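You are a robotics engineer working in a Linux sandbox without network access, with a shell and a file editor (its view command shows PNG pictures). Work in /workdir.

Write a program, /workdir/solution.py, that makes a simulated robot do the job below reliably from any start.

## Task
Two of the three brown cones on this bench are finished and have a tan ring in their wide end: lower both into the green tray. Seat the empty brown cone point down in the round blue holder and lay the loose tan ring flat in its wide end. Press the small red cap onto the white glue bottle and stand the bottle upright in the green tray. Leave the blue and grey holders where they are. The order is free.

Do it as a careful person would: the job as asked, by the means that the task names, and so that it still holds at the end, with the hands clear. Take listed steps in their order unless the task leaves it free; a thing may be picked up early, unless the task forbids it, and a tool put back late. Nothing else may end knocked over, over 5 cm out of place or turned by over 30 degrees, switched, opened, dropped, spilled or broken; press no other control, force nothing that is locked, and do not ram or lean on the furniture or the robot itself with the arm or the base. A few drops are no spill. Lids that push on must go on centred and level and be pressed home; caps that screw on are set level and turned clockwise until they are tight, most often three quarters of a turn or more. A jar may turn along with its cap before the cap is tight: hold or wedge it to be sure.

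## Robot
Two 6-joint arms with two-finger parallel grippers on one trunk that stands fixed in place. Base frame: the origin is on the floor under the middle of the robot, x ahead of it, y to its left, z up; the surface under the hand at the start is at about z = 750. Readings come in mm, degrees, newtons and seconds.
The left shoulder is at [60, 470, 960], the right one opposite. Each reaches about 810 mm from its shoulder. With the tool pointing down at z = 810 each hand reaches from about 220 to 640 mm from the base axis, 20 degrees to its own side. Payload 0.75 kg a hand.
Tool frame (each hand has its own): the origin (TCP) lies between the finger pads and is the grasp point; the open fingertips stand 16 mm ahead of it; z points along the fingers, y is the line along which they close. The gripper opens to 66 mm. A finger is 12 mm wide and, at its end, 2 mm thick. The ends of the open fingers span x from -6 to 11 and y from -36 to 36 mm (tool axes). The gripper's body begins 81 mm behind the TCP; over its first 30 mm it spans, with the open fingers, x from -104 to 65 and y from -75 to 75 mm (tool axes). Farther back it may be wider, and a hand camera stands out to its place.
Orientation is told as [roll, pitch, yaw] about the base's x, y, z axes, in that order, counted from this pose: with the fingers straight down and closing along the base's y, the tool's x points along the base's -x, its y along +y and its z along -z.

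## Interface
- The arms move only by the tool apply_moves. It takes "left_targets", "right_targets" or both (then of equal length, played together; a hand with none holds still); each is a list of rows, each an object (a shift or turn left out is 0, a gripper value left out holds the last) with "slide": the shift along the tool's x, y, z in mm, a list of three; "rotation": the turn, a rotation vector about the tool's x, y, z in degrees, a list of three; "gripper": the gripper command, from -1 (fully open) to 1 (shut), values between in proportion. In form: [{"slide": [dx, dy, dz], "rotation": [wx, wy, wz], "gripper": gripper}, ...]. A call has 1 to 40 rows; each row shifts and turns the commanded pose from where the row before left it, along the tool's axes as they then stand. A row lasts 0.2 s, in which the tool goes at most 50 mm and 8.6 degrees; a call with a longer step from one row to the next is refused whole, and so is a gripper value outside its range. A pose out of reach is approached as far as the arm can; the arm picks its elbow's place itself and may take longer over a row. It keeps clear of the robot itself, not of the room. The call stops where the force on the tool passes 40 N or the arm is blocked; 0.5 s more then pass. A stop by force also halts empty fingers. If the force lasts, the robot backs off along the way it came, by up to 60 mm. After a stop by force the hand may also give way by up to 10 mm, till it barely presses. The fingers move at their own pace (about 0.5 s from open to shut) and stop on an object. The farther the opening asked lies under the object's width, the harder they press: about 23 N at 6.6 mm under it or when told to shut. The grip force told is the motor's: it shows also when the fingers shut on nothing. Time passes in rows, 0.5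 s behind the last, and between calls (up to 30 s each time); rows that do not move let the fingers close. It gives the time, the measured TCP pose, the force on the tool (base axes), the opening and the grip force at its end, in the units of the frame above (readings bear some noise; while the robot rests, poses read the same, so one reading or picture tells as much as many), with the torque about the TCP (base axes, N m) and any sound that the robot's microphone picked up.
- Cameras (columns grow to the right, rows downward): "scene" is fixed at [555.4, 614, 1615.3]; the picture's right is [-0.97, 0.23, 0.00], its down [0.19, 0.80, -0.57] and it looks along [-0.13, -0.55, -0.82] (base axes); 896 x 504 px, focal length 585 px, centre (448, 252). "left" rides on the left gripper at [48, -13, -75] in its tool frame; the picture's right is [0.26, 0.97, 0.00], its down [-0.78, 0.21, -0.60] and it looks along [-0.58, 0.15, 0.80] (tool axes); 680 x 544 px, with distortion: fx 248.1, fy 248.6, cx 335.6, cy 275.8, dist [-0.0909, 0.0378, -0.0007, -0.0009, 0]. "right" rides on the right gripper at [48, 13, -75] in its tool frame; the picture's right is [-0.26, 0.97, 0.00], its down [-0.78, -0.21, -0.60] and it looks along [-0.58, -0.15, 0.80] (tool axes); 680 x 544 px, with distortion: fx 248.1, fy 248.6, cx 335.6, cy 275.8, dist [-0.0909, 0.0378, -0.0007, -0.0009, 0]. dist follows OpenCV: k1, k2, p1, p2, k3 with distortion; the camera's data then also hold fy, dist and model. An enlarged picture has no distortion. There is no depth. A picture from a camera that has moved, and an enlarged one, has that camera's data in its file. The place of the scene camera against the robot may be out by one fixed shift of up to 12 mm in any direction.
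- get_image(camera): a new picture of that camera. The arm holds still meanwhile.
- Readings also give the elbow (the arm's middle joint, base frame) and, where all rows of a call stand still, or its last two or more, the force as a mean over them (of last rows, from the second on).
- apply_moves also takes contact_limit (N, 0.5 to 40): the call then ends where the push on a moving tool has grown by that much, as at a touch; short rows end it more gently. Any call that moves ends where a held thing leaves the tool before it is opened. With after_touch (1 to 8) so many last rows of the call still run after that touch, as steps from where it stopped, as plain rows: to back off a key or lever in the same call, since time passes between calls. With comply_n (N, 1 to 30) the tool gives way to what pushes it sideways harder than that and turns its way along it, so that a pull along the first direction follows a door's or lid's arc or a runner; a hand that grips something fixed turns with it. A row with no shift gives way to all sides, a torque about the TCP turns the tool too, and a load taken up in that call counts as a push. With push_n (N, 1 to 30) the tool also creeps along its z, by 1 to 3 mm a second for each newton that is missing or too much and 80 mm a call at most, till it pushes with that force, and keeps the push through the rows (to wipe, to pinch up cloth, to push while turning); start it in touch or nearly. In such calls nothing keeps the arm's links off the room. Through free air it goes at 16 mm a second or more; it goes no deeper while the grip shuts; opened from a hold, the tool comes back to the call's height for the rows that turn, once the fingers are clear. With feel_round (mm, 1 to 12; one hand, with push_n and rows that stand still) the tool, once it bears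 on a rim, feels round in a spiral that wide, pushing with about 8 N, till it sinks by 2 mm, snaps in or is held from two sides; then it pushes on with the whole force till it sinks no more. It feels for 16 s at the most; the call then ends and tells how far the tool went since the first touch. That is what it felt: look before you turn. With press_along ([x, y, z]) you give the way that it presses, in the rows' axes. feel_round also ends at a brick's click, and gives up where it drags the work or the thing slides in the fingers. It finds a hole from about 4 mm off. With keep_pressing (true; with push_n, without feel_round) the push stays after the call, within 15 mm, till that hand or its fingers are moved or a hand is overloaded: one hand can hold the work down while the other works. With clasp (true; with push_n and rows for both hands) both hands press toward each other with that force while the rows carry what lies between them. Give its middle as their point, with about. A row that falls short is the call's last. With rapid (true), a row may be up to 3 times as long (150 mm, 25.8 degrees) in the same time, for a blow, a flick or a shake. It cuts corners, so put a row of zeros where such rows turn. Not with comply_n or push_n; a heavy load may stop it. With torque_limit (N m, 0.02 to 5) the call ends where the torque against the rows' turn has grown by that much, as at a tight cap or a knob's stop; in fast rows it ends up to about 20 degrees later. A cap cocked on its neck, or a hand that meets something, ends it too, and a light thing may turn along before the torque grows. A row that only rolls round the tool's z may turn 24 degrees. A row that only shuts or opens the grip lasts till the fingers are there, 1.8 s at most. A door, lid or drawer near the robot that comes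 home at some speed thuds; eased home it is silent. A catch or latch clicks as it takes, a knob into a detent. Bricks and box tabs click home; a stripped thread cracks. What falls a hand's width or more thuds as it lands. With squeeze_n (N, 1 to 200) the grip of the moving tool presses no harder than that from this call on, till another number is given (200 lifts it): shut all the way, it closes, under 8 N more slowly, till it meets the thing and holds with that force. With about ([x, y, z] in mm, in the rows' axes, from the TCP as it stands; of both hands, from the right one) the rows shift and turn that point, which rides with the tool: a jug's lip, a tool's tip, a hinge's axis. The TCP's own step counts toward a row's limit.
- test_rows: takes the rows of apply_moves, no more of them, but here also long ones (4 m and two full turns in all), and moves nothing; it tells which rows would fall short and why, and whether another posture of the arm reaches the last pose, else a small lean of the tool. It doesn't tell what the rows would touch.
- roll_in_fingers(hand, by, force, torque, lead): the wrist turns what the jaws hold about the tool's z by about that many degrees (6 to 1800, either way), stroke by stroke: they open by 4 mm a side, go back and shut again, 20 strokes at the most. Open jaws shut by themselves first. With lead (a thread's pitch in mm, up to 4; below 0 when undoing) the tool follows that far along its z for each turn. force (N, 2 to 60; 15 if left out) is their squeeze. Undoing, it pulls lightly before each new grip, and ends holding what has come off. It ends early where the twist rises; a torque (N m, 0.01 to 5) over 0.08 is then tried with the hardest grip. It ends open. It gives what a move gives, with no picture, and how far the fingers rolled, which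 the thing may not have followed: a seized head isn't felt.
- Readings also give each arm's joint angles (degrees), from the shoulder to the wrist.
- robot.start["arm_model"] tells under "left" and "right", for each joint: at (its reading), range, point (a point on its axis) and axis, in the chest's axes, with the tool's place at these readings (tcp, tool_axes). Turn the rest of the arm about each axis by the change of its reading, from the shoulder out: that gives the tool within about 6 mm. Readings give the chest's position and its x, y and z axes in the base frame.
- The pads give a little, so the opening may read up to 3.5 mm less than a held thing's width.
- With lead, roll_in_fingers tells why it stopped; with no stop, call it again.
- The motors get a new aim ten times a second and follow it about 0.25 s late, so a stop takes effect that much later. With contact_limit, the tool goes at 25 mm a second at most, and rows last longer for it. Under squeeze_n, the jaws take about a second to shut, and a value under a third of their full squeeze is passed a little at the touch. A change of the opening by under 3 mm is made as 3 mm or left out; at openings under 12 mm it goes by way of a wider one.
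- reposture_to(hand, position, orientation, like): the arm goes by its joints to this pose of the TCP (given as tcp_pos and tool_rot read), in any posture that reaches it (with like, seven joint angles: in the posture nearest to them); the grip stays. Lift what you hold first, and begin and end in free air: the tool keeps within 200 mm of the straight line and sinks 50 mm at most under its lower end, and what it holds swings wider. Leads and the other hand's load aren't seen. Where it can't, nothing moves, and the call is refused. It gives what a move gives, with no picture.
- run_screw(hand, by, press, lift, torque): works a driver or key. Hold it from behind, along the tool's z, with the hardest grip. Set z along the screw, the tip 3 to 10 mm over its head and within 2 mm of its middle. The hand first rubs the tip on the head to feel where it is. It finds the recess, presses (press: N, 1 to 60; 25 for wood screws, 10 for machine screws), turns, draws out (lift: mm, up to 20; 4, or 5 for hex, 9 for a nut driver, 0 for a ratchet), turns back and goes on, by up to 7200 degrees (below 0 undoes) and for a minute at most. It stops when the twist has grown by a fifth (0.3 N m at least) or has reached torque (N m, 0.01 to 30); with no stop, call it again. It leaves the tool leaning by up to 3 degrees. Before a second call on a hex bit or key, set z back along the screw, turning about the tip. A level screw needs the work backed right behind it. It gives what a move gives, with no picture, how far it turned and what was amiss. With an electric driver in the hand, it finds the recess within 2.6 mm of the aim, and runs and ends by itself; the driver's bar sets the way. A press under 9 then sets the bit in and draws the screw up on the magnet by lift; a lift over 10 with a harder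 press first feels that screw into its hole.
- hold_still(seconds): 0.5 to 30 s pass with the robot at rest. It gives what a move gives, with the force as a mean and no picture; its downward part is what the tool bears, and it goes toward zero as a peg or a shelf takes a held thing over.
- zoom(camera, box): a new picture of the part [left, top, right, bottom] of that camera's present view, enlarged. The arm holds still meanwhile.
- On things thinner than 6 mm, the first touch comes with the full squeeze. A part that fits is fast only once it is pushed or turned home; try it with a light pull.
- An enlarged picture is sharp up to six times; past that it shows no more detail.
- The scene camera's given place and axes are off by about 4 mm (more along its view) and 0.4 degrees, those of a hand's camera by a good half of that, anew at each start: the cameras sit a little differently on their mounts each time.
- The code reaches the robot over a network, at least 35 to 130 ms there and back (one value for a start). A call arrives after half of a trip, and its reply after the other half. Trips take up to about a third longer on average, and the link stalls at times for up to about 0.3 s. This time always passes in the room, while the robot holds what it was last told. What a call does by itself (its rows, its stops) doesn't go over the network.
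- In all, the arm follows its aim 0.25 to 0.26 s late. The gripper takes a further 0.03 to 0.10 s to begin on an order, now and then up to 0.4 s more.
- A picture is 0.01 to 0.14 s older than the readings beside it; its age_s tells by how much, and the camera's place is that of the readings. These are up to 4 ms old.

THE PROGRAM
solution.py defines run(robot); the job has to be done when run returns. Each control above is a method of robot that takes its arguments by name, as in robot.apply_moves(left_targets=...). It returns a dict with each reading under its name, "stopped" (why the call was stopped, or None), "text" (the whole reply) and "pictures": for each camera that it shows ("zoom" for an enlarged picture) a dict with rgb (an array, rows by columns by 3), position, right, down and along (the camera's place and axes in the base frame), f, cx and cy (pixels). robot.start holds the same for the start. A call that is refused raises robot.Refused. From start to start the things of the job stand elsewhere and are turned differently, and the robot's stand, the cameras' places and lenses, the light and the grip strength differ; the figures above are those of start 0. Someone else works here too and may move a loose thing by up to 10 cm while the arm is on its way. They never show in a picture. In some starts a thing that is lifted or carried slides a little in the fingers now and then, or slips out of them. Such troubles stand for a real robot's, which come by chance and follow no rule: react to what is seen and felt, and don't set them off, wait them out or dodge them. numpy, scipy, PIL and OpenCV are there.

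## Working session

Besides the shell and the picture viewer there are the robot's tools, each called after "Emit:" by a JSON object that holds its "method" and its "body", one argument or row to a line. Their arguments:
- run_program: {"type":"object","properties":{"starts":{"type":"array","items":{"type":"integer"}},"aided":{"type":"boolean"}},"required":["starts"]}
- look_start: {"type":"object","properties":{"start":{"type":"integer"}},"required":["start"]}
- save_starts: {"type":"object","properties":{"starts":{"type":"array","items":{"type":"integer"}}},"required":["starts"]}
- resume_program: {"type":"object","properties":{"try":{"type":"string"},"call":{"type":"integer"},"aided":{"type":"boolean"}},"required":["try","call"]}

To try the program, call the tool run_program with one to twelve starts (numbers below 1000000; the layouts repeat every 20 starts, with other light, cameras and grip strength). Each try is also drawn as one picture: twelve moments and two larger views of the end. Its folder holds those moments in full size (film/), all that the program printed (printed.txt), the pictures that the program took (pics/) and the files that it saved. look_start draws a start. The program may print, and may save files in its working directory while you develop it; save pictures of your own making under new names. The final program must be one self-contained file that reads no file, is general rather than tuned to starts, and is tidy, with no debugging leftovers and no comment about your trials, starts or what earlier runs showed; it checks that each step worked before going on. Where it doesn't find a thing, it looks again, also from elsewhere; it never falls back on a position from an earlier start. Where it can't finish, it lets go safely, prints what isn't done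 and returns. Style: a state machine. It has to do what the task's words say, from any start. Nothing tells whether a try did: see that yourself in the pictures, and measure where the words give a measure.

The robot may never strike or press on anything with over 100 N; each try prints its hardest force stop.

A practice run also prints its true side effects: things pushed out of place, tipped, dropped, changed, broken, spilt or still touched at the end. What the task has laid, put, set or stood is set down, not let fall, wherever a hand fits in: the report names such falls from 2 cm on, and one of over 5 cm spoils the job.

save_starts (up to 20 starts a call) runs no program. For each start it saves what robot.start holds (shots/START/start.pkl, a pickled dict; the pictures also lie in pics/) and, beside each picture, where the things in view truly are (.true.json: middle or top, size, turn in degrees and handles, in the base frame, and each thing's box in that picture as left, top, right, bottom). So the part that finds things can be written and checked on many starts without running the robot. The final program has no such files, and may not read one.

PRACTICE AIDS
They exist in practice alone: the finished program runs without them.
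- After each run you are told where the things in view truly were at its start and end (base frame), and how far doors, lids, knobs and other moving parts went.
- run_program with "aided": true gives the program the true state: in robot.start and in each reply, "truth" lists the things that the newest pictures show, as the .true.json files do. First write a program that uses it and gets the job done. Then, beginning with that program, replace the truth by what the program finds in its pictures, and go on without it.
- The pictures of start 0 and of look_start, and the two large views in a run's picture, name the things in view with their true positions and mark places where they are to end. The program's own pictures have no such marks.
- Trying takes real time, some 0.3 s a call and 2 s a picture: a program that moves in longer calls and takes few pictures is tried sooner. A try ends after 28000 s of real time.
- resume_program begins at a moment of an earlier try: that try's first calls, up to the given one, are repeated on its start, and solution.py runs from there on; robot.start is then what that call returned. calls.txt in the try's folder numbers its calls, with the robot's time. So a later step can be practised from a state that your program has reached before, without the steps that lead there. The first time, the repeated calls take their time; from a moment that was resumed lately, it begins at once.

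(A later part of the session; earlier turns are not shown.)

View /workdir/pics/m.png

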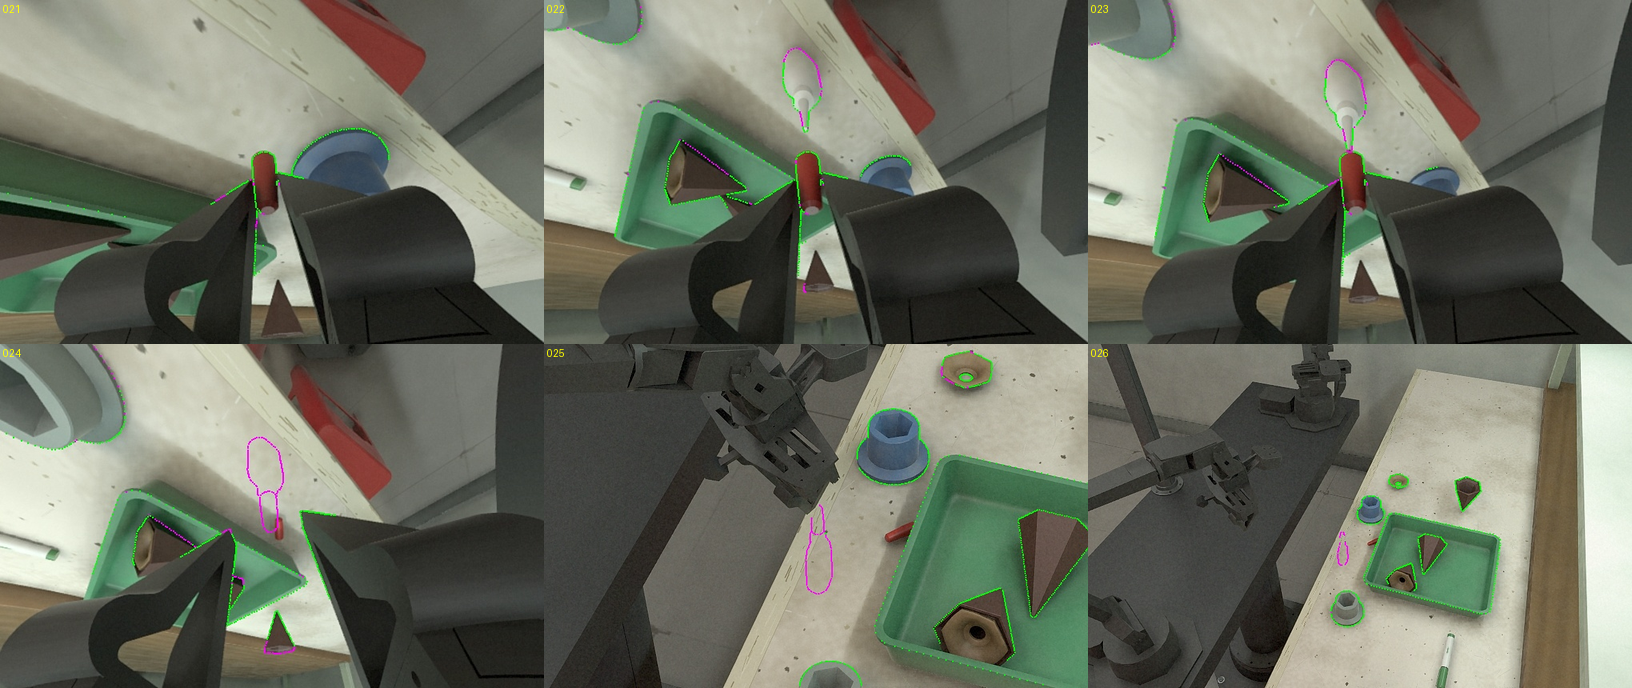

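```bash
cd /workdir; wc -l src/*.py; cat src/a_geometry.py src/b_shapes.py
```

```text
  110 src/a_geometry.py
  246 src/b_shapes.py
  387 src/c_vision.py
  250 src/d_arm.py
  272 src/e_world.py
  233 src/f_plan.py
  330 src/g_job.py
 1828 total
import collections
import contextlib
import functools
import heapq
import itertools
import re

import cv2
import numpy as np
from scipy.spatial import ConvexHull, cKDTree
from scipy.spatial.transform import Rotation

# ---------------------------------------------------------------- geometry
# Lengths are in mm and angles in degrees. A pose is a 4 x 4 matrix.

BENCH_Z = 750.0
UP = np.array([0.0, 0.0, 1.0])
FINGERS_DOWN = np.diag([-1.0, 1.0, -1.0])


def unit(v):
    return v / np.maximum(np.linalg.norm(v, axis=-1, keepdims=True), 1e-12)


def wrap(angle, period=360.0):
    return (angle + period / 2) % period - period / 2


def rot(axis, angle):
    """The turn about axis 0, 1 or 2; a stack of turns for an array of angles."""
    a, b = (axis + 1) % 3, (axis + 2) % 3
    R = np.zeros(np.shape(angle) + (3, 3))
    R[..., axis, axis] = 1
    R[..., a, a] = R[..., b, b] = np.cos(np.radians(angle))
    R[..., b, a] = np.sin(np.radians(angle))
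    R[..., a, b] = -R[..., b, a]
    return R


rot_x, rot_y, rot_z = (functools.partial(rot, axis) for axis in range(3))


def from_rotvec(v):
    return cv2.Rodrigues(np.radians(np.asarray(v, float)))[0]


def to_rotvec(R):
    return Rotation.from_matrix(R).as_rotvec(degrees=True)


def pose(position=(0, 0, 0), R=np.eye(3)):
    T = np.zeros(np.broadcast_shapes(np.shape(position)[:-1], R.shape[:-2]) + (4, 4))
    T[..., :3, :3], T[..., :3, 3], T[..., 3, 3] = R, position, 1
    return T


def inverse(T):
    return pose(-T[:3, :3].T @ T[:3, 3], T[:3, :3].T)


def apply(T, points):
    return np.asarray(points, float) @ T[:3, :3].T + T[:3, 3]


def shifted(T, shift):
    return pose(T[..., :3, 3] + shift, T[..., :3, :3])


def nudged(T, step, pivot=None):
    """T shifted by step[:3] and turned by the rotation vector step[3:] about the pivot."""
    pivot = T[:3, 3] if pivot is None else pivot
    R = from_rotvec(step[3:])
    return pose(pivot + R @ (T[:3, 3] - pivot) + step[:3], R @ T[:3, :3])


def difference(A, B):
    """The shift and rotation vector that take pose B to pose A."""
    return np.r_[A[:3, 3] - B[:3, 3], to_rotvec(A[:3, :3] @ B[:3, :3].T)]


def lever(pivot, axes=np.eye(3)):
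    """Turns a small nudge about the pivot, given in these axes, into one about the base's origin."""
    return np.block([[axes, np.radians(np.cross(pivot, axes.T).T)], [np.zeros((3, 3)), axes]])


def between(A, B, mm, degrees):
    """Poses on the straight way from A (left out) to B, in steps no longer than those given."""
    d = difference(B, A)
    n = max(1, int(np.ceil(max(np.linalg.norm(d[:3]) / mm, np.linalg.norm(d[3:]) / degrees))))
    return [nudged(A, d * k / n) for k in range(1, n + 1)]


def bearing(v):
    return np.degrees(np.arctan2(v[1], v[0]))


def tilt(T):
    """How far the pose's z axis leans from the vertical."""
    return np.degrees(np.arccos(np.clip(T[2, 2], -1, 1)))


def level(heading):
    return rot_z(heading)[:, 0]


def aim(heading, dip):
    """Tool axes with the jaws level and the fingers pointing along the heading, dip below level."""
    return rot_z(heading) @ rot_y(dip - 90) @ FINGERS_DOWN


# ---------------------------------------------------------------- shapes
# Each thing is a few convex parts, with its origin under its middle and z along its axis.


class Part:
    """A convex body."""

    def __init__(self, *loops):
        self.points = np.vstack(loops).astype(float)
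        hull = ConvexHull(self.points)
        self.faces = self.points[hull.simplices]
        self.planes = np.unique(hull.equations.round(5), axis=0)
        self.centre = (self.points.max(0) + self.points.min(0)) / 2
        self.radius = np.linalg.norm(self.points - self.centre, axis=1).max()
        ends, sides = [], []
        for face, others in enumerate(hull.neighbors):
            for corner, other in enumerate(others):
                if other > face and hull.equations[face, :3] @ hull.equations[other, :3] < 1 - 1e-7:
                    ends.append(self.points[np.delete(hull.simplices[face], corner)])
                    sides.append(hull.equations[[face, other]])
        self.ends, self.sides = np.array(ends), np.array(sides)

    def outline(self, eye):
        """The edges that bound the part as seen from the eye, and their outward directions."""
        facing = self.sides[..., :3] @ eye + self.sides[..., 3] > 0
        ends = self.ends[facing[:, 0] != facing[:, 1]]
        out = unit(np.cross(ends[:, 0] - eye, ends[:, 1] - eye))
        return ends, out * np.sign(((ends[:, 0] - self.centre) * out).sum(1))[:, None]

    def entry(self, eye, rays):
        """Where each ray from the eye enters the part, in ray lengths; infinite if it misses."""
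        result = np.full(len(rays), np.inf)
        way = self.centre - eye
        near = way @ way - np.maximum(unit(rays) @ way, 0) ** 2 < self.radius ** 2
        if near.any():
            rate = rays[near] @ self.planes[:, :3].T
            rate[np.abs(rate) < 1e-9] = 1e-9
            t = -(self.planes[:, :3] @ eye + self.planes[:, 3]) / rate
            first, last = np.where(rate < 0, t, 0).max(1), np.where(rate > 0, t, np.inf).min(1)
            result[near] = np.where(first < last, first, np.inf)
        return result

    def depths(self, points):
        """A lower bound of each point's distance from the part; negative inside it."""
        return (points @ self.planes[:, :3].T + self.planes[:, 3]).max(-1)

    def gap(self, points, enough):
        """The distance to the nearest point, counted no farther than enough."""
        near = points[((points - self.centre) ** 2).sum(1) < (self.radius + enough) ** 2]
        return self.depths(near).min(initial=enough)

    def skin(self, spacing, lids=True):
        """Points all over the surface; without lids, the level faces are left out."""
        found = []
        for face in self.faces:
            if lids or np.ptp(face[:, 2]) > 1e-6:
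                n = int(np.linalg.norm(face - np.roll(face, 1, axis=0), axis=1).max() / spacing) + 1
                a, b = np.triu_indices(n + 1)
                found.append(np.c_[a, b - a, n - b] @ face / n)
        found = np.vstack(found)
        return found[np.unique((found / spacing).round(), axis=0, return_index=True)[1]]


def loop(radius, z, n=24):
    a = np.arange(n) * 2 * np.pi / n
    return np.c_[radius * np.cos(a), radius * np.sin(a), np.full(n, float(z))]


def rounded(half_x, half_y, corner, z):
    return np.array([np.array([sx * (half_x - corner), sy * (half_y - corner), z]) + corner * level(start + a)
                     for sx, sy, start in ((1, 1, 0), (-1, 1, 90), (-1, -1, 180), (1, -1, 270))
                     for a in (0, 22.5, 45, 67.5, 90)])


def bulged(corner, flat, corner_z, flat_z):
    """A hexagon whose sides bow a little."""
    corners = loop(corner, corner_z, 6)
    points = []
    for k, t in itertools.product(range(6), (0, 0.25, 0.5, 0.75)):
        bow = (flat - corner * np.cos(np.pi / 6)) * level(60 * k + 30) + (flat_z - corner_z) * UP
        points.append((1 - t) * corners[k] + t * corners[(k + 1) % 6] + 4 * t * (1 - t) * bow)
    return np.array(points)


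def box(xs, ys, zs):
    return np.array(list(itertools.product(xs, ys, zs)), float)


class Shape:
    """Convex parts of one colour; they may have a hole through them or a hollow open at the top.

    If there is a rim, it alone gives the outline; if there are walls, they alone are in the way.
    """

    def __init__(self, colour, parts, hole=(), hollow=None, rim=None, walls=None):
        self.colour, self.parts, self.hole, self.hollow, self.walls = colour, parts, hole, hollow, walls
        self.outlined = [rim] if rim else parts
        self.points = np.vstack([part.points for part in parts])
        self.corners = self.points[::1 + len(self.points) // 30]
        self.height = self.points[:, 2].max()
        self.centre = (self.points.max(0) + self.points.min(0)) / 2
        self.radius = np.linalg.norm(self.points - self.centre, axis=1).max()

    def cloud(self):
        if self.walls:
            return np.vstack([wall.skin(8, lids=False) for wall in self.walls])
        return np.vstack([part.skin(6) for part in self.parts])

    def hides(self, eye, points, limit):
        """Which lines of sight meet the shape within limit times the way to their point."""
        hidden = np.any([part.entry(eye, points - eye) < limit for part in self.parts], axis=0)
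        if self.hollow and hidden.any():
            entry = np.minimum(self.hollow.entry(eye, points - eye), 2)
            from_above = eye[2] + entry * (points[:, 2] - eye[2]) > self.height - 0.1
            hidden &= ~(from_above & (self.hollow.depths(points) < 3))
        return hidden


HOLDER_PARTS = [Part(loop(39.8, 0, 32), loop(39.8, 6, 32)), Part(loop(28.5, 6, 32), loop(27.5, 50, 32))]
RING_RIM = bulged(32.2, 29.4, 15.2, 14.7)
TRAY_FLOOR = np.array([114.0, 139.0, 4.0])

BLUE_HOLDER = Shape("blue", HOLDER_PARTS)
GREY_HOLDER = Shape("grey", HOLDER_PARTS)
HOLDERS = (BLUE_HOLDER, GREY_HOLDER)
CONE = Shape("brown", [Part(loop(2.3, 0, 6), loop(39.9, 97.4, 6))], hollow=Part(loop(15, 40, 6), loop(37, 97.4, 6)))
RING = Shape("tan", [Part(RING_RIM, RING_RIM - 1.5 * UP, loop(16, 0))], hole=(loop(7.7, 0), loop(7.7, 2.5)))
CAP = Shape("red", [Part(loop(6.2, 0, 16), loop(6.0, 10, 16), loop(4.8, 30, 16), loop(3.2, 32.5, 16))])
BOTTLE = Shape("white", [
    Part(rounded(15.3, 9.5, 9, 0), rounded(16.8, 11, 10.5, 3), rounded(16.8, 11, 10.5, 42),
         rounded(15.3, 9.8, 9.5, 52), loop(6.8, 61, 16)),
    Part(loop(7.6, 63, 16), loop(7.6, 72, 16), loop(3.8, 77, 16)),
    Part(loop(3.8, 77, 12), loop(1.2, 108, 12))])
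TRAY = Shape("green", [Part(rounded(129.8, 154.8, 20, 49.2), rounded(129.8, 154.8, 20, 44.9)),
                       Part(rounded(113, 142.7, 12, 0), rounded(117, 146.7, 12, 44.9))],
             hollow=Part(rounded(114, 139, 5, 0), rounded(116, 141, 5, 49.2)),
             rim=Part(rounded(129.8, 154.8, 20, 49.2), rounded(129.8, 154.8, 20, 48.7)),
             walls=[Part(rounded(*half, 5, 0), rounded(*half, 5, 50)) for half in (TRAY_FLOOR[:2], (129, 154))])

# The hand, in the tool frame. A finger is given from its pad outward.
BLADE_POINTS = np.vstack([box((-0.7, 9.0), (0, 1.6), (16.3,)),
                          [[-16.5, 4.1, -30], [21.4, 4.1, -30], [17.6, 24, -30], [-8, 24, -30]]])
KNUCKLE_POINTS = np.vstack([[[-15.5, 3, -26], [21.5, 3, -26], [20, 24, -26], [20, 42, -36]],
                            box((31,), (3, 42), (-42,)), box((-26, 35), (3, 42), (-54, -81))])
BLADES = {side: Shape("black", [Part(BLADE_POINTS * [1, side, 1])]) for side in (1, -1)}
KNUCKLES = {side: Shape("black", [Part(KNUCKLE_POINTS * [1, side, 1])]) for side in (1, -1)}
PALM = Shape("black", [Part(box((-36, 15), (-75, 75), (-66, -125))),
                       Part(box((-106, -36), (-26, 26), (-72, -135)))])
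WRIST = Shape("black", [Part(box((15, 68), (-40, 40), (-64, -111))),
                        Part(box((15, 36), (-75, 75), (-76, -125))),
                        Part(box((-35, 35), (-45, 45), (-111, -235)))])
LINK = Shape("black", [Part(box((-45, 45), (-50, 50), (-40, 340)))])
PLATFORM = Part(box((-300, 195), (-600, 600), (780, 838)))


class Body:
    """Something with an uncertain pose: on its own, or riding on a carrier."""

    centre = np.zeros(3)

    def __init__(self, local, carrier=None):
        self.local, self.carrier = local, carrier

    @property
    def T(self):
        return self.local if self.carrier is None else self.carrier.T @ self.local

    @property
    def position(self):
        return self.T[:3, 3]

    @property
    def middle(self):
        return apply(self.T, self.centre)

    def ride(self, carrier):
        self.local = self.T if carrier is None else inverse(carrier.T) @ self.T
        self.carrier = carrier

    def levers(self):
        """How the pose moves with a correction of this body and of each of its carriers."""
        if self.carrier is None:
            return {self: lever(self.middle)}
        return {self: lever(self.middle, self.carrier.T[:3, :3]), **self.carrier.levers()}

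    def correct(self, step):
        self.local = nudged(self.local, step, apply(self.local, self.centre))


class Thing(Body):
    """A shape at a pose.

    seen is the share of its outline in the last view and quality how well that fitted. witnesses
    tells, for each viewpoint, how well the pose was borne out from there.
    """

    def __init__(self, name, shape, local, carrier=None):
        super().__init__(local, carrier)
        self.name, self.shape, self.centre = name, shape, shape.centre
        self.seen, self.quality, self.witnesses = 0.0, 0.0, {}
        self.handled, self.tan_seen = False, []

    @property
    def trust(self):
        """Over 0 if the pose is likely right; it takes two witnesses to reach 1."""
        return sum(min(weight, 0.9) for weight in self.witnesses.values())

    def at(self, T):
        return Thing(self.name, self.shape, T)


class Belief:
    """One covariance for the errors of all cameras, arms and things."""

    def __init__(self):
        self.covariance = np.zeros((0, 0))
        self.spans = {}

    def restart(self, owner, slack):
        if owner not in self.spans:
            self.spans[owner] = slice(len(self.covariance), len(self.covariance) + len(slack))
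            self.covariance = np.pad(self.covariance, (0, len(slack)))
        self.covariance[self.spans[owner], :] = self.covariance[:, self.spans[owner]] = 0
        self.loosen(owner, slack)

    def loosen(self, owner, slack):
        self.covariance[self.spans[owner], self.spans[owner]] += np.diag(np.square(slack) + 1e-6)

    def levers(self, body):
        matrix = np.zeros((6, len(self.covariance)))
        for owner, part in body.levers().items():
            if owner in self.spans:
                matrix[:, self.spans[owner]] = part
        return matrix

    def correct(self, step):
        for owner, span in self.spans.items():
            owner.correct(step[span])

    def doubt(self, body, other):
        """How far, in mm, the body's middle may be out as seen from the other body."""
        matrix = (np.linalg.inv(lever(body.middle)) @ (self.levers(body) - self.levers(other)))[:3]
        return np.sqrt(np.linalg.eigvalsh(matrix @ self.covariance @ matrix.T)[-1])
```

```bash
cd /workdir; cat src/c_vision.py
```

```text
# ---------------------------------------------------------------- vision

# For log(red / green), log(blue / green) and log brightness, all against the bench top: the range
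# of each colour, and how far outside it the likeness has fallen to a half.
COLOURS = {
    "brown": ((0.16, 0.45, 0.10), (-0.30, 0.08, 0.15), (-3.2, -0.9, 0.35)),
    "tan": ((0.10, 0.30, 0.06), (-0.45, -0.14, 0.06), (-1.9, -0.1, 0.3)),
    "blue": ((-0.60, -0.17, 0.10), (0.24, 0.70, 0.10), (-2.2, -0.2, 0.4)),
    "green": ((-0.90, -0.30, 0.14), (-0.42, -0.08, 0.10), (-0.45, 0.1, 0.5)),
    "red": ((0.75, 2.00, 0.25), (-0.45, 0.15, 0.20), (-3.4, -0.6, 0.4)),
    "grey": ((-0.17, 0.00, 0.08), (-0.04, 0.12, 0.06), (-1.6, -0.25, 0.3)),
    "white": ((-0.20, 0.05, 0.15), (-0.10, 0.12, 0.10), (-1.1, 0.3, 0.3)),
    "bench": ((-0.12, 0.17, 0.03), (-0.17, 0.12, 0.03), (-1.1, 0.8, 0.12)),
    "black": ((-0.30, 0.12, 0.06), (-0.25, 0.45, 0.06), (-5.0, -1.1, 0.2)),
}
PALE = {"white": 0.08, "grey": 0.12}
GRAZING = 0.22


def sample(image, uv):
    uv = np.asarray(uv, np.float32)
    flat = uv.reshape(len(uv), -1, 2)
    values = cv2.remap(image, flat, None, cv2.INTER_LINEAR, borderMode=cv2.BORDER_REPLICATE)
    return values.reshape(uv.shape[:-1] + image.shape[2:])


def bench_colour(rgb):
    """The colour of the pale bench top, which fills much of any overview."""
    pixels = cv2.blur(rgb, (5, 5))[::3, ::3].reshape(-1, 3).astype(float) + 1
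    tint = np.log(pixels / pixels[:, 1:2])
    pale = ((np.abs(tint[:, 0]) < 0.2) & (np.abs(tint[:, 2] + 0.08) < 0.25)
            & (pixels[:, 1] > 90) & (pixels.max(1) < 235))
    if pale.sum() < 200:
        return np.array([160.0, 165.0, 150.0])
    return np.exp(np.median(tint[pale], axis=0)) * np.percentile(pixels[pale, 1], 60)


def camera_pose(picture):
    axes = np.c_[picture["right"], picture["down"], picture["along"]]
    return pose(picture["position"], Rotation.from_matrix(axes).as_matrix())


class View:
    """A picture and the camera that took it. Blinds are things that only hide others."""

    def __init__(self, picture, camera, white, blinds, viewpoint):
        self.camera, self.blinds, self.viewpoint = camera, blinds, viewpoint
        self.f = np.array([picture["f"], picture.get("fy", picture["f"])])
        self.c = np.array([picture["cx"], picture["cy"]])
        self.dist = np.array(picture.get("dist", np.zeros(5)), float)
        self.rgb = picture["rgb"]
        self.size = np.array(self.rgb.shape[1::-1])
        balanced = (cv2.GaussianBlur(self.rgb.astype(np.float32), (0, 0), 0.7) + 1.5) / white.astype(np.float32)
        self.tone = np.sqrt(balanced)
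        logs = np.log(balanced)
        self.features = (logs[..., 0] - logs[..., 1], logs[..., 2] - logs[..., 1], logs[..., 1])
        self.maps = {}

    def likeness(self, colour, blur=0):
        """For each pixel, from 0 to 1, how well it fits the colour."""
        if (colour, blur) not in self.maps:
            if blur:
                result = cv2.GaussianBlur(self.likeness(colour), (0, 0), blur)
            else:
                result = 1 / (1 + sum(((value - np.clip(value, low, high)) / soft) ** 2
                                      for value, (low, high, soft) in zip(self.features, COLOURS[colour])))
                if colour in PALE:
                    result *= np.clip(0.15 + self.coolness / PALE[colour], 0, 1)
            self.maps[colour, blur] = result
        return self.maps[colour, blur]

    def coolness(self):
        """How much bluer each pixel is than the bench around it; this tells pale things from the bench."""
        cool, pale = self.features[1] - 0.5 * self.features[0], self.likeness("bench")
        sums = [cv2.blur(cv2.blur(image, (121, 121)), (121, 121)) for image in (cool * pale, pale)]
        overall = (cool * pale).sum() / (pale.sum() + 1)
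        return cv2.GaussianBlur(cool, (0, 0), 0.8) - (sums[0] + 0.2 * overall) / (sums[1] + 0.2)

    def project(self, points):
        """Pixels of the points, and which of them lie in the picture."""
        q = apply(inverse(self.camera.T), points)
        x, y = (q[..., k] / np.maximum(q[..., 2], 1.0) for k in (0, 1))
        r2 = x * x + y * y
        k1, k2, p1, p2 = self.dist[:4]
        near = np.minimum(r2, 3.0)
        radial = 1 + k1 * near + k2 * near ** 2
        u = (x * radial + 2 * p1 * x * y + p2 * (r2 + 2 * x * x)) * self.f[0] + self.c[0]
        v = (y * radial + 2 * p2 * x * y + p1 * (r2 + 2 * y * y)) * self.f[1] + self.c[1]
        inside = (q[..., 2] > 10) & (r2 < 3.0) & (u > 3) & (v > 3) & (u < self.size[0] - 4) & (v < self.size[1] - 4)
        return np.stack([u, v], -1), inside

    def pixel(self, point):
        """The size of a pixel at the point, in mm."""
        return np.linalg.norm(point - self.camera.position, axis=-1) / self.f[0]

    def hidden(self, points, things, colour=None):
        """Which points lie behind one of the things, or in front of one of this colour."""
        eye, hidden = self.camera.position, np.zeros(len(points), bool)
        rays = unit(points - eye)
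        for thing in things:
            way = thing.middle - eye
            if (way @ way - np.maximum(rays @ way, 0) ** 2 < thing.shape.radius ** 2).any():
                back = inverse(thing.T)
                limit = np.inf if thing.shape.colour == colour else 1.0
                hidden |= thing.shape.hides(apply(back, eye), apply(back, points), limit)
        return hidden

    def covers(self, thing):
        way = apply(inverse(self.camera.T), thing.middle)
        return (np.abs(way[:2]) - 1.6 * thing.shape.radius < 0.6 * self.size / self.f * way[2]).all()


def spread(ends, out, spacing):
    """Evenly spaced points on the edges, each with its edge's outward direction."""
    reach = np.r_[0, np.cumsum(np.linalg.norm(ends[:, 1] - ends[:, 0], axis=1))]
    n = int(np.clip(reach[-1] / spacing, 8, 160))
    at = (np.arange(n) + 0.5) * reach[-1] / n
    k = np.searchsorted(reach, at) - 1
    t = ((at - reach[k]) / (reach[k + 1] - reach[k]))[:, None]
    return ends[k, 0] * (1 - t) + ends[k, 1] * t, out[k]


def silhouette(shape, eye, spacing):
    """Points on the edges that bound the shape and its hole, with directions off the shape."""
    points, outs = [np.zeros((0, 3))], [np.zeros((0, 3))]
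    for part in shape.outlined:
        ends, out = part.outline(eye)
        if len(ends):
            p, out = spread(ends, out, spacing)
            free = np.ones(len(p), bool)
            for other in shape.outlined:
                if other is not part:
                    free &= np.isinf(other.entry(eye, p + 0.3 * out - eye))
            points.append(p[free])
            outs.append(out[free])
    for rim, other in zip(shape.hole, shape.hole[::-1]):
        ends = np.stack([rim, np.roll(rim, -1, axis=0)], axis=1)
        out = unit(np.cross(ends[:, 0] - eye, ends[:, 1] - eye))
        out *= np.sign(((rim.mean(0) - rim) * out).sum(1))[:, None]
        p, out = spread(ends, out, spacing / 2)
        across = eye + (p - eye) * (other[0, 2] - eye[2]) / (rim[0, 2] - eye[2] + 1e-9)
        free = np.linalg.norm(across[:, :2], axis=1) < np.linalg.norm(other[0, :2])
        points.append(p[free])
        outs.append(out[free])
    return np.vstack(points), np.vstack(outs)


class Outline:
    """Points on a thing's outline that the view should show, given what else is there."""

    def __init__(self, view, thing, others=()):
        self.view, self.colour = view, thing.shape.colour
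        self.eye, T = view.camera.position, thing.T
        points, outs = silhouette(thing.shape, apply(inverse(T), self.eye), max(2.5 * view.pixel(thing.middle), 1.0))
        self.total = max(len(points), 1)
        points, outs = apply(T, points), outs @ T[:3, :3].T
        keep = view.project(points)[1]
        if thing.shape is TRAY:
            keep &= unit(self.eye - points)[:, 2] > GRAZING
        margin = 2.0 * view.pixel(points[keep])[:, None] * outs[keep]
        probes = np.vstack([points[keep] + margin, points[keep] - margin])
        keep[keep] = ~view.hidden(probes, [o for o in others if o is not thing], self.colour).reshape(2, -1).any(0)
        self.points, outs = points[keep], outs[keep]
        self.count = len(self.points)
        uv = view.project(self.points + 0.1 * np.eye(4, 3)[:, None])[0]
        self.uv, self.slope = uv[3], np.moveaxis(uv[:3] - uv[3], 0, -1) / 0.1
        along = np.einsum("nij,nj->ni", self.slope, np.cross(outs, self.points - self.eye))
        normal = unit(along[:, ::-1] * [1, -1])
        self.normal = normal * np.sign(np.einsum("ni,nij,nj->n", normal, self.slope, outs))[:, None]
        self.pixels_per_mm = np.linalg.norm(np.einsum("ni,nij->nj", self.normal, self.slope), axis=1)

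    def flow(self):
        """How each point moves in the picture with a small nudge about the base's origin."""
        return np.concatenate([self.slope, np.radians(np.cross(self.points[:, None], self.slope))], axis=2)

    def measure(self, reach):
        """How far outward the true edge lies at each point, and how sure that is."""
        offsets = np.arange(-reach - 3, reach + 3.1, 0.5)
        uv = self.uv[:, None] + offsets[:, None] * self.normal[:, None]
        sideways = self.normal[:, None, ::-1] * [1, -1]
        tone = sum(sample(self.view.tone, uv + k * sideways) for k in (-1, 0, 1)) / 3
        like = sum(sample(self.view.likeness(self.colour), uv + k * sideways) for k in (-1, 0, 1)) / 3
        step = np.linalg.norm(tone[:, 7:-5] - tone[:, 5:-7], axis=-1)
        inner = np.maximum(like[:, 3:-11], like[:, 1:-13])
        outer = np.minimum(like[:, 11:-3], like[:, 13:-1])
        if self.colour in PALE:
            step = np.hypot(step, 0.05 * np.maximum(like[:, 5:-7] - like[:, 7:-5], 0))
            fitting, faint = (0.2 + 0.8 * inner) * (1 - 0.5 * outer), 0.015
        else:
            fitting, faint = np.minimum(2 * inner, 1) * np.clip(1.85 - 1.7 * outer / inner, 0.1, 1), 0.04
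        offsets, before, at, after = offsets[7:-7], step[:, :-2], step[:, 1:-1], step[:, 2:]
        worth = fitting * at ** 2 / (at ** 2 + faint ** 2) * (at >= before) * (at > after)
        liking = worth * (at + 0.02) ** 0.3 * np.exp(-0.5 * (offsets / reach) ** 2)
        peaks = offsets + 0.5 * np.clip(0.5 * (after - before) / np.maximum(2 * at - before - after, 1e-6), -0.5, 0.5)
        best = np.arange(self.count), liking.argmax(1)
        return peaks[best], worth[best]

    def agreement(self):
        """From 0 to 1, how well the picture bears the outline out."""
        if self.count < 8:
            return 0.0
        offset, worth = self.measure(4)
        return float(np.mean(np.minimum(1.5 * worth, 1) * np.exp(-(offset / (1 + 0.5 * self.pixels_per_mm)) ** 4)))


class Fit:
    """Corrects a belief so that the outlines of some things meet the edges in one view."""

    def __init__(self, belief, view, things, others):
        self.belief, self.view, self.things = belief, view, list(things)
        self.others = self.things + [o for o in others if o not in self.things] + view.blinds
        self.before = [(owner, dict(vars(owner))) for owner in belief.spans]
        self.root = np.linalg.cholesky(belief.covariance)
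        self.moved = np.zeros(len(self.root))
        self.remaining = np.eye(len(self.root))

    def outlines(self):
        """Each outline in sight, with how its points move for each unit of the belief's doubt."""
        camera = self.belief.levers(self.view.camera)
        for thing in self.things:
            outline = Outline(self.view, thing, self.others)
            if outline.count >= 8:
                yield outline, outline.flow() @ ((self.belief.levers(thing) - camera) @ self.root)

    def step(self, step):
        self.moved += step
        self.belief.correct(self.root @ step)

    def search(self):
        """Lays the outlines roughly on their colours, where the doubt is too wide for edges."""
        found = [(o, flow, slice(None, None, max(1, o.count // 36))) for o, flow in self.outlines()
                 if o.colour != "black"]
        if not found:
            return
        flows = np.vstack([np.vstack(flow[some]) for _, flow, some in found])
        sizes, ways = np.linalg.svd(flows / np.sqrt(len(flows) / 2), full_matrices=False)[1:]
        ways, random = ways[:6], np.random.default_rng(0)
        mean, scatter = np.zeros(6), 1.2 * np.eye(6)
        for blur in (8, 5, 3, 2, 2):
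            if sizes[0] < max(blur, 3):
                continue
            tries = mean + random.standard_normal((800, 6)) @ scatter.T
            tries[0] = mean
            score = -0.01 * ((tries + ways @ self.moved) ** 2).sum(1)
            for outline, flow, some in found:
                uv = outline.uv[some] + np.moveaxis(flow[some] @ ways.T @ tries.T, -1, 0)
                like, depth = self.view.likeness(outline.colour, blur), 0.8 * blur * outline.normal[some]
                contrast = sample(like, uv - depth) - sample(like, uv + depth)
                score += contrast.mean(1) * min(1.0, outline.count / 40)
            best = tries[np.argsort(-score)[:32]]
            mean = best[:8].mean(0)
            scatter = 1.2 * np.linalg.cholesky(np.cov(best.T) + 1e-4 * np.eye(6))
        self.step(mean @ ways)

    def refine(self, reaches=(10, 6, 4, 3)):
        """Robust least squares. Each outline may also swell and shift a little, as no model is exact."""
        n = len(self.moved)
        for reach in reaches:
            found = list(self.outlines())
            if not found:
                break
            rows, offsets, worths, noises = [], [], [], []
            for k, (outline, flow) in enumerate(found):
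                noise = 0.4 + 0.2 * outline.pixels_per_mm
                own = np.zeros((outline.count, len(found), 3))
                own[:, k] = noise[:, None] * np.c_[np.ones(outline.count), 0.5 * outline.normal]
                rows.append(np.c_[np.einsum("ni,nij->nj", outline.normal, flow), own.reshape(outline.count, -1)])
                offset, worth = outline.measure(reach)
                offsets.append(offset)
                worths.append(worth * min(1.0, 20.0 / outline.count))
                noises.append(noise)
            J, offset, worth, noise = (np.concatenate(x) for x in (rows, offsets, worths, noises))
            step, moved = np.zeros(J.shape[1]), np.r_[self.moved, np.zeros(3 * len(found))]
            for width in (reach, reach / 2, reach / 3, reach / 4):
                weight = worth / noise ** 2 / (1 + ((offset - J @ step) / np.maximum(width, noise)) ** 2) ** 2
                information = J.T @ (J * weight[:, None]) + np.eye(len(step))
                step = np.linalg.solve(information, J.T @ (weight * offset) - moved)
            self.remaining = np.linalg.inv(information)[:n, :n]
            self.step(step[:n])
        for thing in self.things:
            outline = Outline(self.view, thing, self.others)
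            thing.seen, thing.quality = outline.count / outline.total, outline.agreement()
        for rider in self.things:
            if rider.carrier in self.things and rider.seen > 0.3:
                rider.carrier.quality += max(rider.quality - rider.carrier.quality, 0) / 2

    def keep(self):
        covariance = self.root @ self.remaining @ self.root.T
        self.belief.covariance = (covariance + covariance.T) / 2 + 1e-9 * np.eye(len(covariance))

    def undo(self):
        for owner, state in self.before:
            vars(owner).update(state, **{key: vars(owner)[key] for key in ("seen", "quality") if key in state})


def unexplained(view, colour, others):
    """The colour's likeness, without what known things account for."""
    like = view.likeness(colour) ** (1 if colour in PALE else 2)
    for other in others:
        if other.shape is not TRAY and (other.shape.colour == colour or colour in ("tan", "white")):
            for part in other.shape.parts:
                uv, inside = view.project(apply(other.T, part.points))
                if inside.any():
                    corners = np.clip(uv, -5000, 5000).round().astype(np.int32)
                    cv2.fillConvexPoly(like, cv2.convexHull(corners), 0.0)
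    return like


def hunches(view, thing, others, rests, low, high):
    """Poses, best first, at which the thing's outline would fall on edges of its colour."""
    shape = thing.shape
    step = max(2.5, shape.radius / 15)
    grid = step * (box(range(20), range(20), (9.5,)) - 9.5)
    half, top = 10 * step + shape.radius / 2, max(apply(rest, shape.points)[:, 2].max() for rest in rests)
    corners = box((-half, half), (-half, half), (0, top))
    like = unexplained(view, shape.colour, others)
    found, blurred = [], {}
    for x, y in itertools.product(*(np.arange(a + 10 * step, b + 10 * step, 20 * step) for a, b in zip(low, high))):
        anchor = np.array([x, y, BENCH_Z])
        uv, inside = view.project(anchor + np.r_[corners, grid[::21]])
        if not inside.any():
            continue
        (left, top), (right, bottom) = np.clip([uv.min(0), uv.max(0)], 0, view.size).astype(int)
        if like[top:bottom, left:right].sum() * view.pixel(anchor) ** 2 < 0.1 * shape.radius ** 2:
            continue
        blur = int(np.clip(round(0.5 * step / view.pixel(anchor)), 1, 8))
        if blur not in blurred:
            blurred[blur] = cv2.GaussianBlur(like, (0, 0), 0.8 * blur)
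        for rest in rests:
            outline = Outline(view, thing.at(shifted(rest, anchor)))
            if outline.count < 8:
                continue
            some = slice(None, None, max(1, outline.count // 28))
            uv, inside = view.project(outline.points[some] + grid[:, None])
            inner, outer = (sample(blurred[blur], uv + side * blur * outline.normal[some]) for side in (-1.3, 1.3))
            score = ((inner - outer) * inside).mean(1) * np.sqrt(outline.count / outline.total)
            found.append((score.max(), shifted(rest, anchor + grid[score.argmax()])))
    best = []
    for score, T in sorted(found, key=lambda item: -item[0]):
        alike = sum(np.linalg.norm(apply(T, shape.centre) - apply(B, shape.centre)) < shape.radius / 2 for B in best)
        if score > 0.08 and alike < 4 and len(best) < 12:
            best.append(T)
    return best


def merit(thing):
    return thing.quality * min(1.0, 0.4 + thing.seen) * (thing.seen > 0.2)


def astray(thing):
    return thing.seen > 0.15 and thing.quality < 0.28


def try_out(view, trial, slack, others, riders=(), search=False):
    """Fits a trial pose, along with what rides on the thing, without changing what is believed."""
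    belief = Belief()
    belief.restart(trial, slack)
    copies = [Thing(rider.name, rider.shape, rider.local, trial) for rider in riders]
    fit = Fit(belief, view, [trial] + copies, others)
    if search:
        fit.search()
    fit.refine((6, 4, 3))
    return trial


def grounded(view, thing, others):
    """Whether the view shows bench or tray around the thing, as opposed to the room beyond."""
    points = loop(thing.shape.radius + 12, BENCH_Z) + thing.middle * [1, 1, 0]
    uv, inside = view.project(points)
    inside &= ~view.hidden(points, others + view.blinds + [thing])
    ground = np.maximum(*(sample(view.likeness(colour), uv) for colour in ("bench", "green")))
    return inside.sum() < 6 or ground[inside].mean() > 0.45


def detect(view, thing, riders, others, rests, low, high):
    """The thing at poses that fit the view, between two corners of the bench.

    If something rides on it, that is looked for instead, as it stands out better.
    """
    mark, offset = (riders[0], riders[0].local) if riders else (thing, np.eye(4))
    rests = [shifted(rest @ offset, -apply(rest @ offset, mark.centre) * [1, 1, 0]) for rest in rests]
    slack = [0.15 * thing.shape.radius + 3] * 2 + [2, 0.5, 0.5, 12]
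    for T in hunches(view, mark, others, rests, low, high):
        trial = try_out(view, thing.at(T @ inverse(offset)), slack, others, riders)
        if (low < trial.middle[:2]).all() and (trial.middle[:2] < high).all() and grounded(view, trial, others):
            yield trial
```

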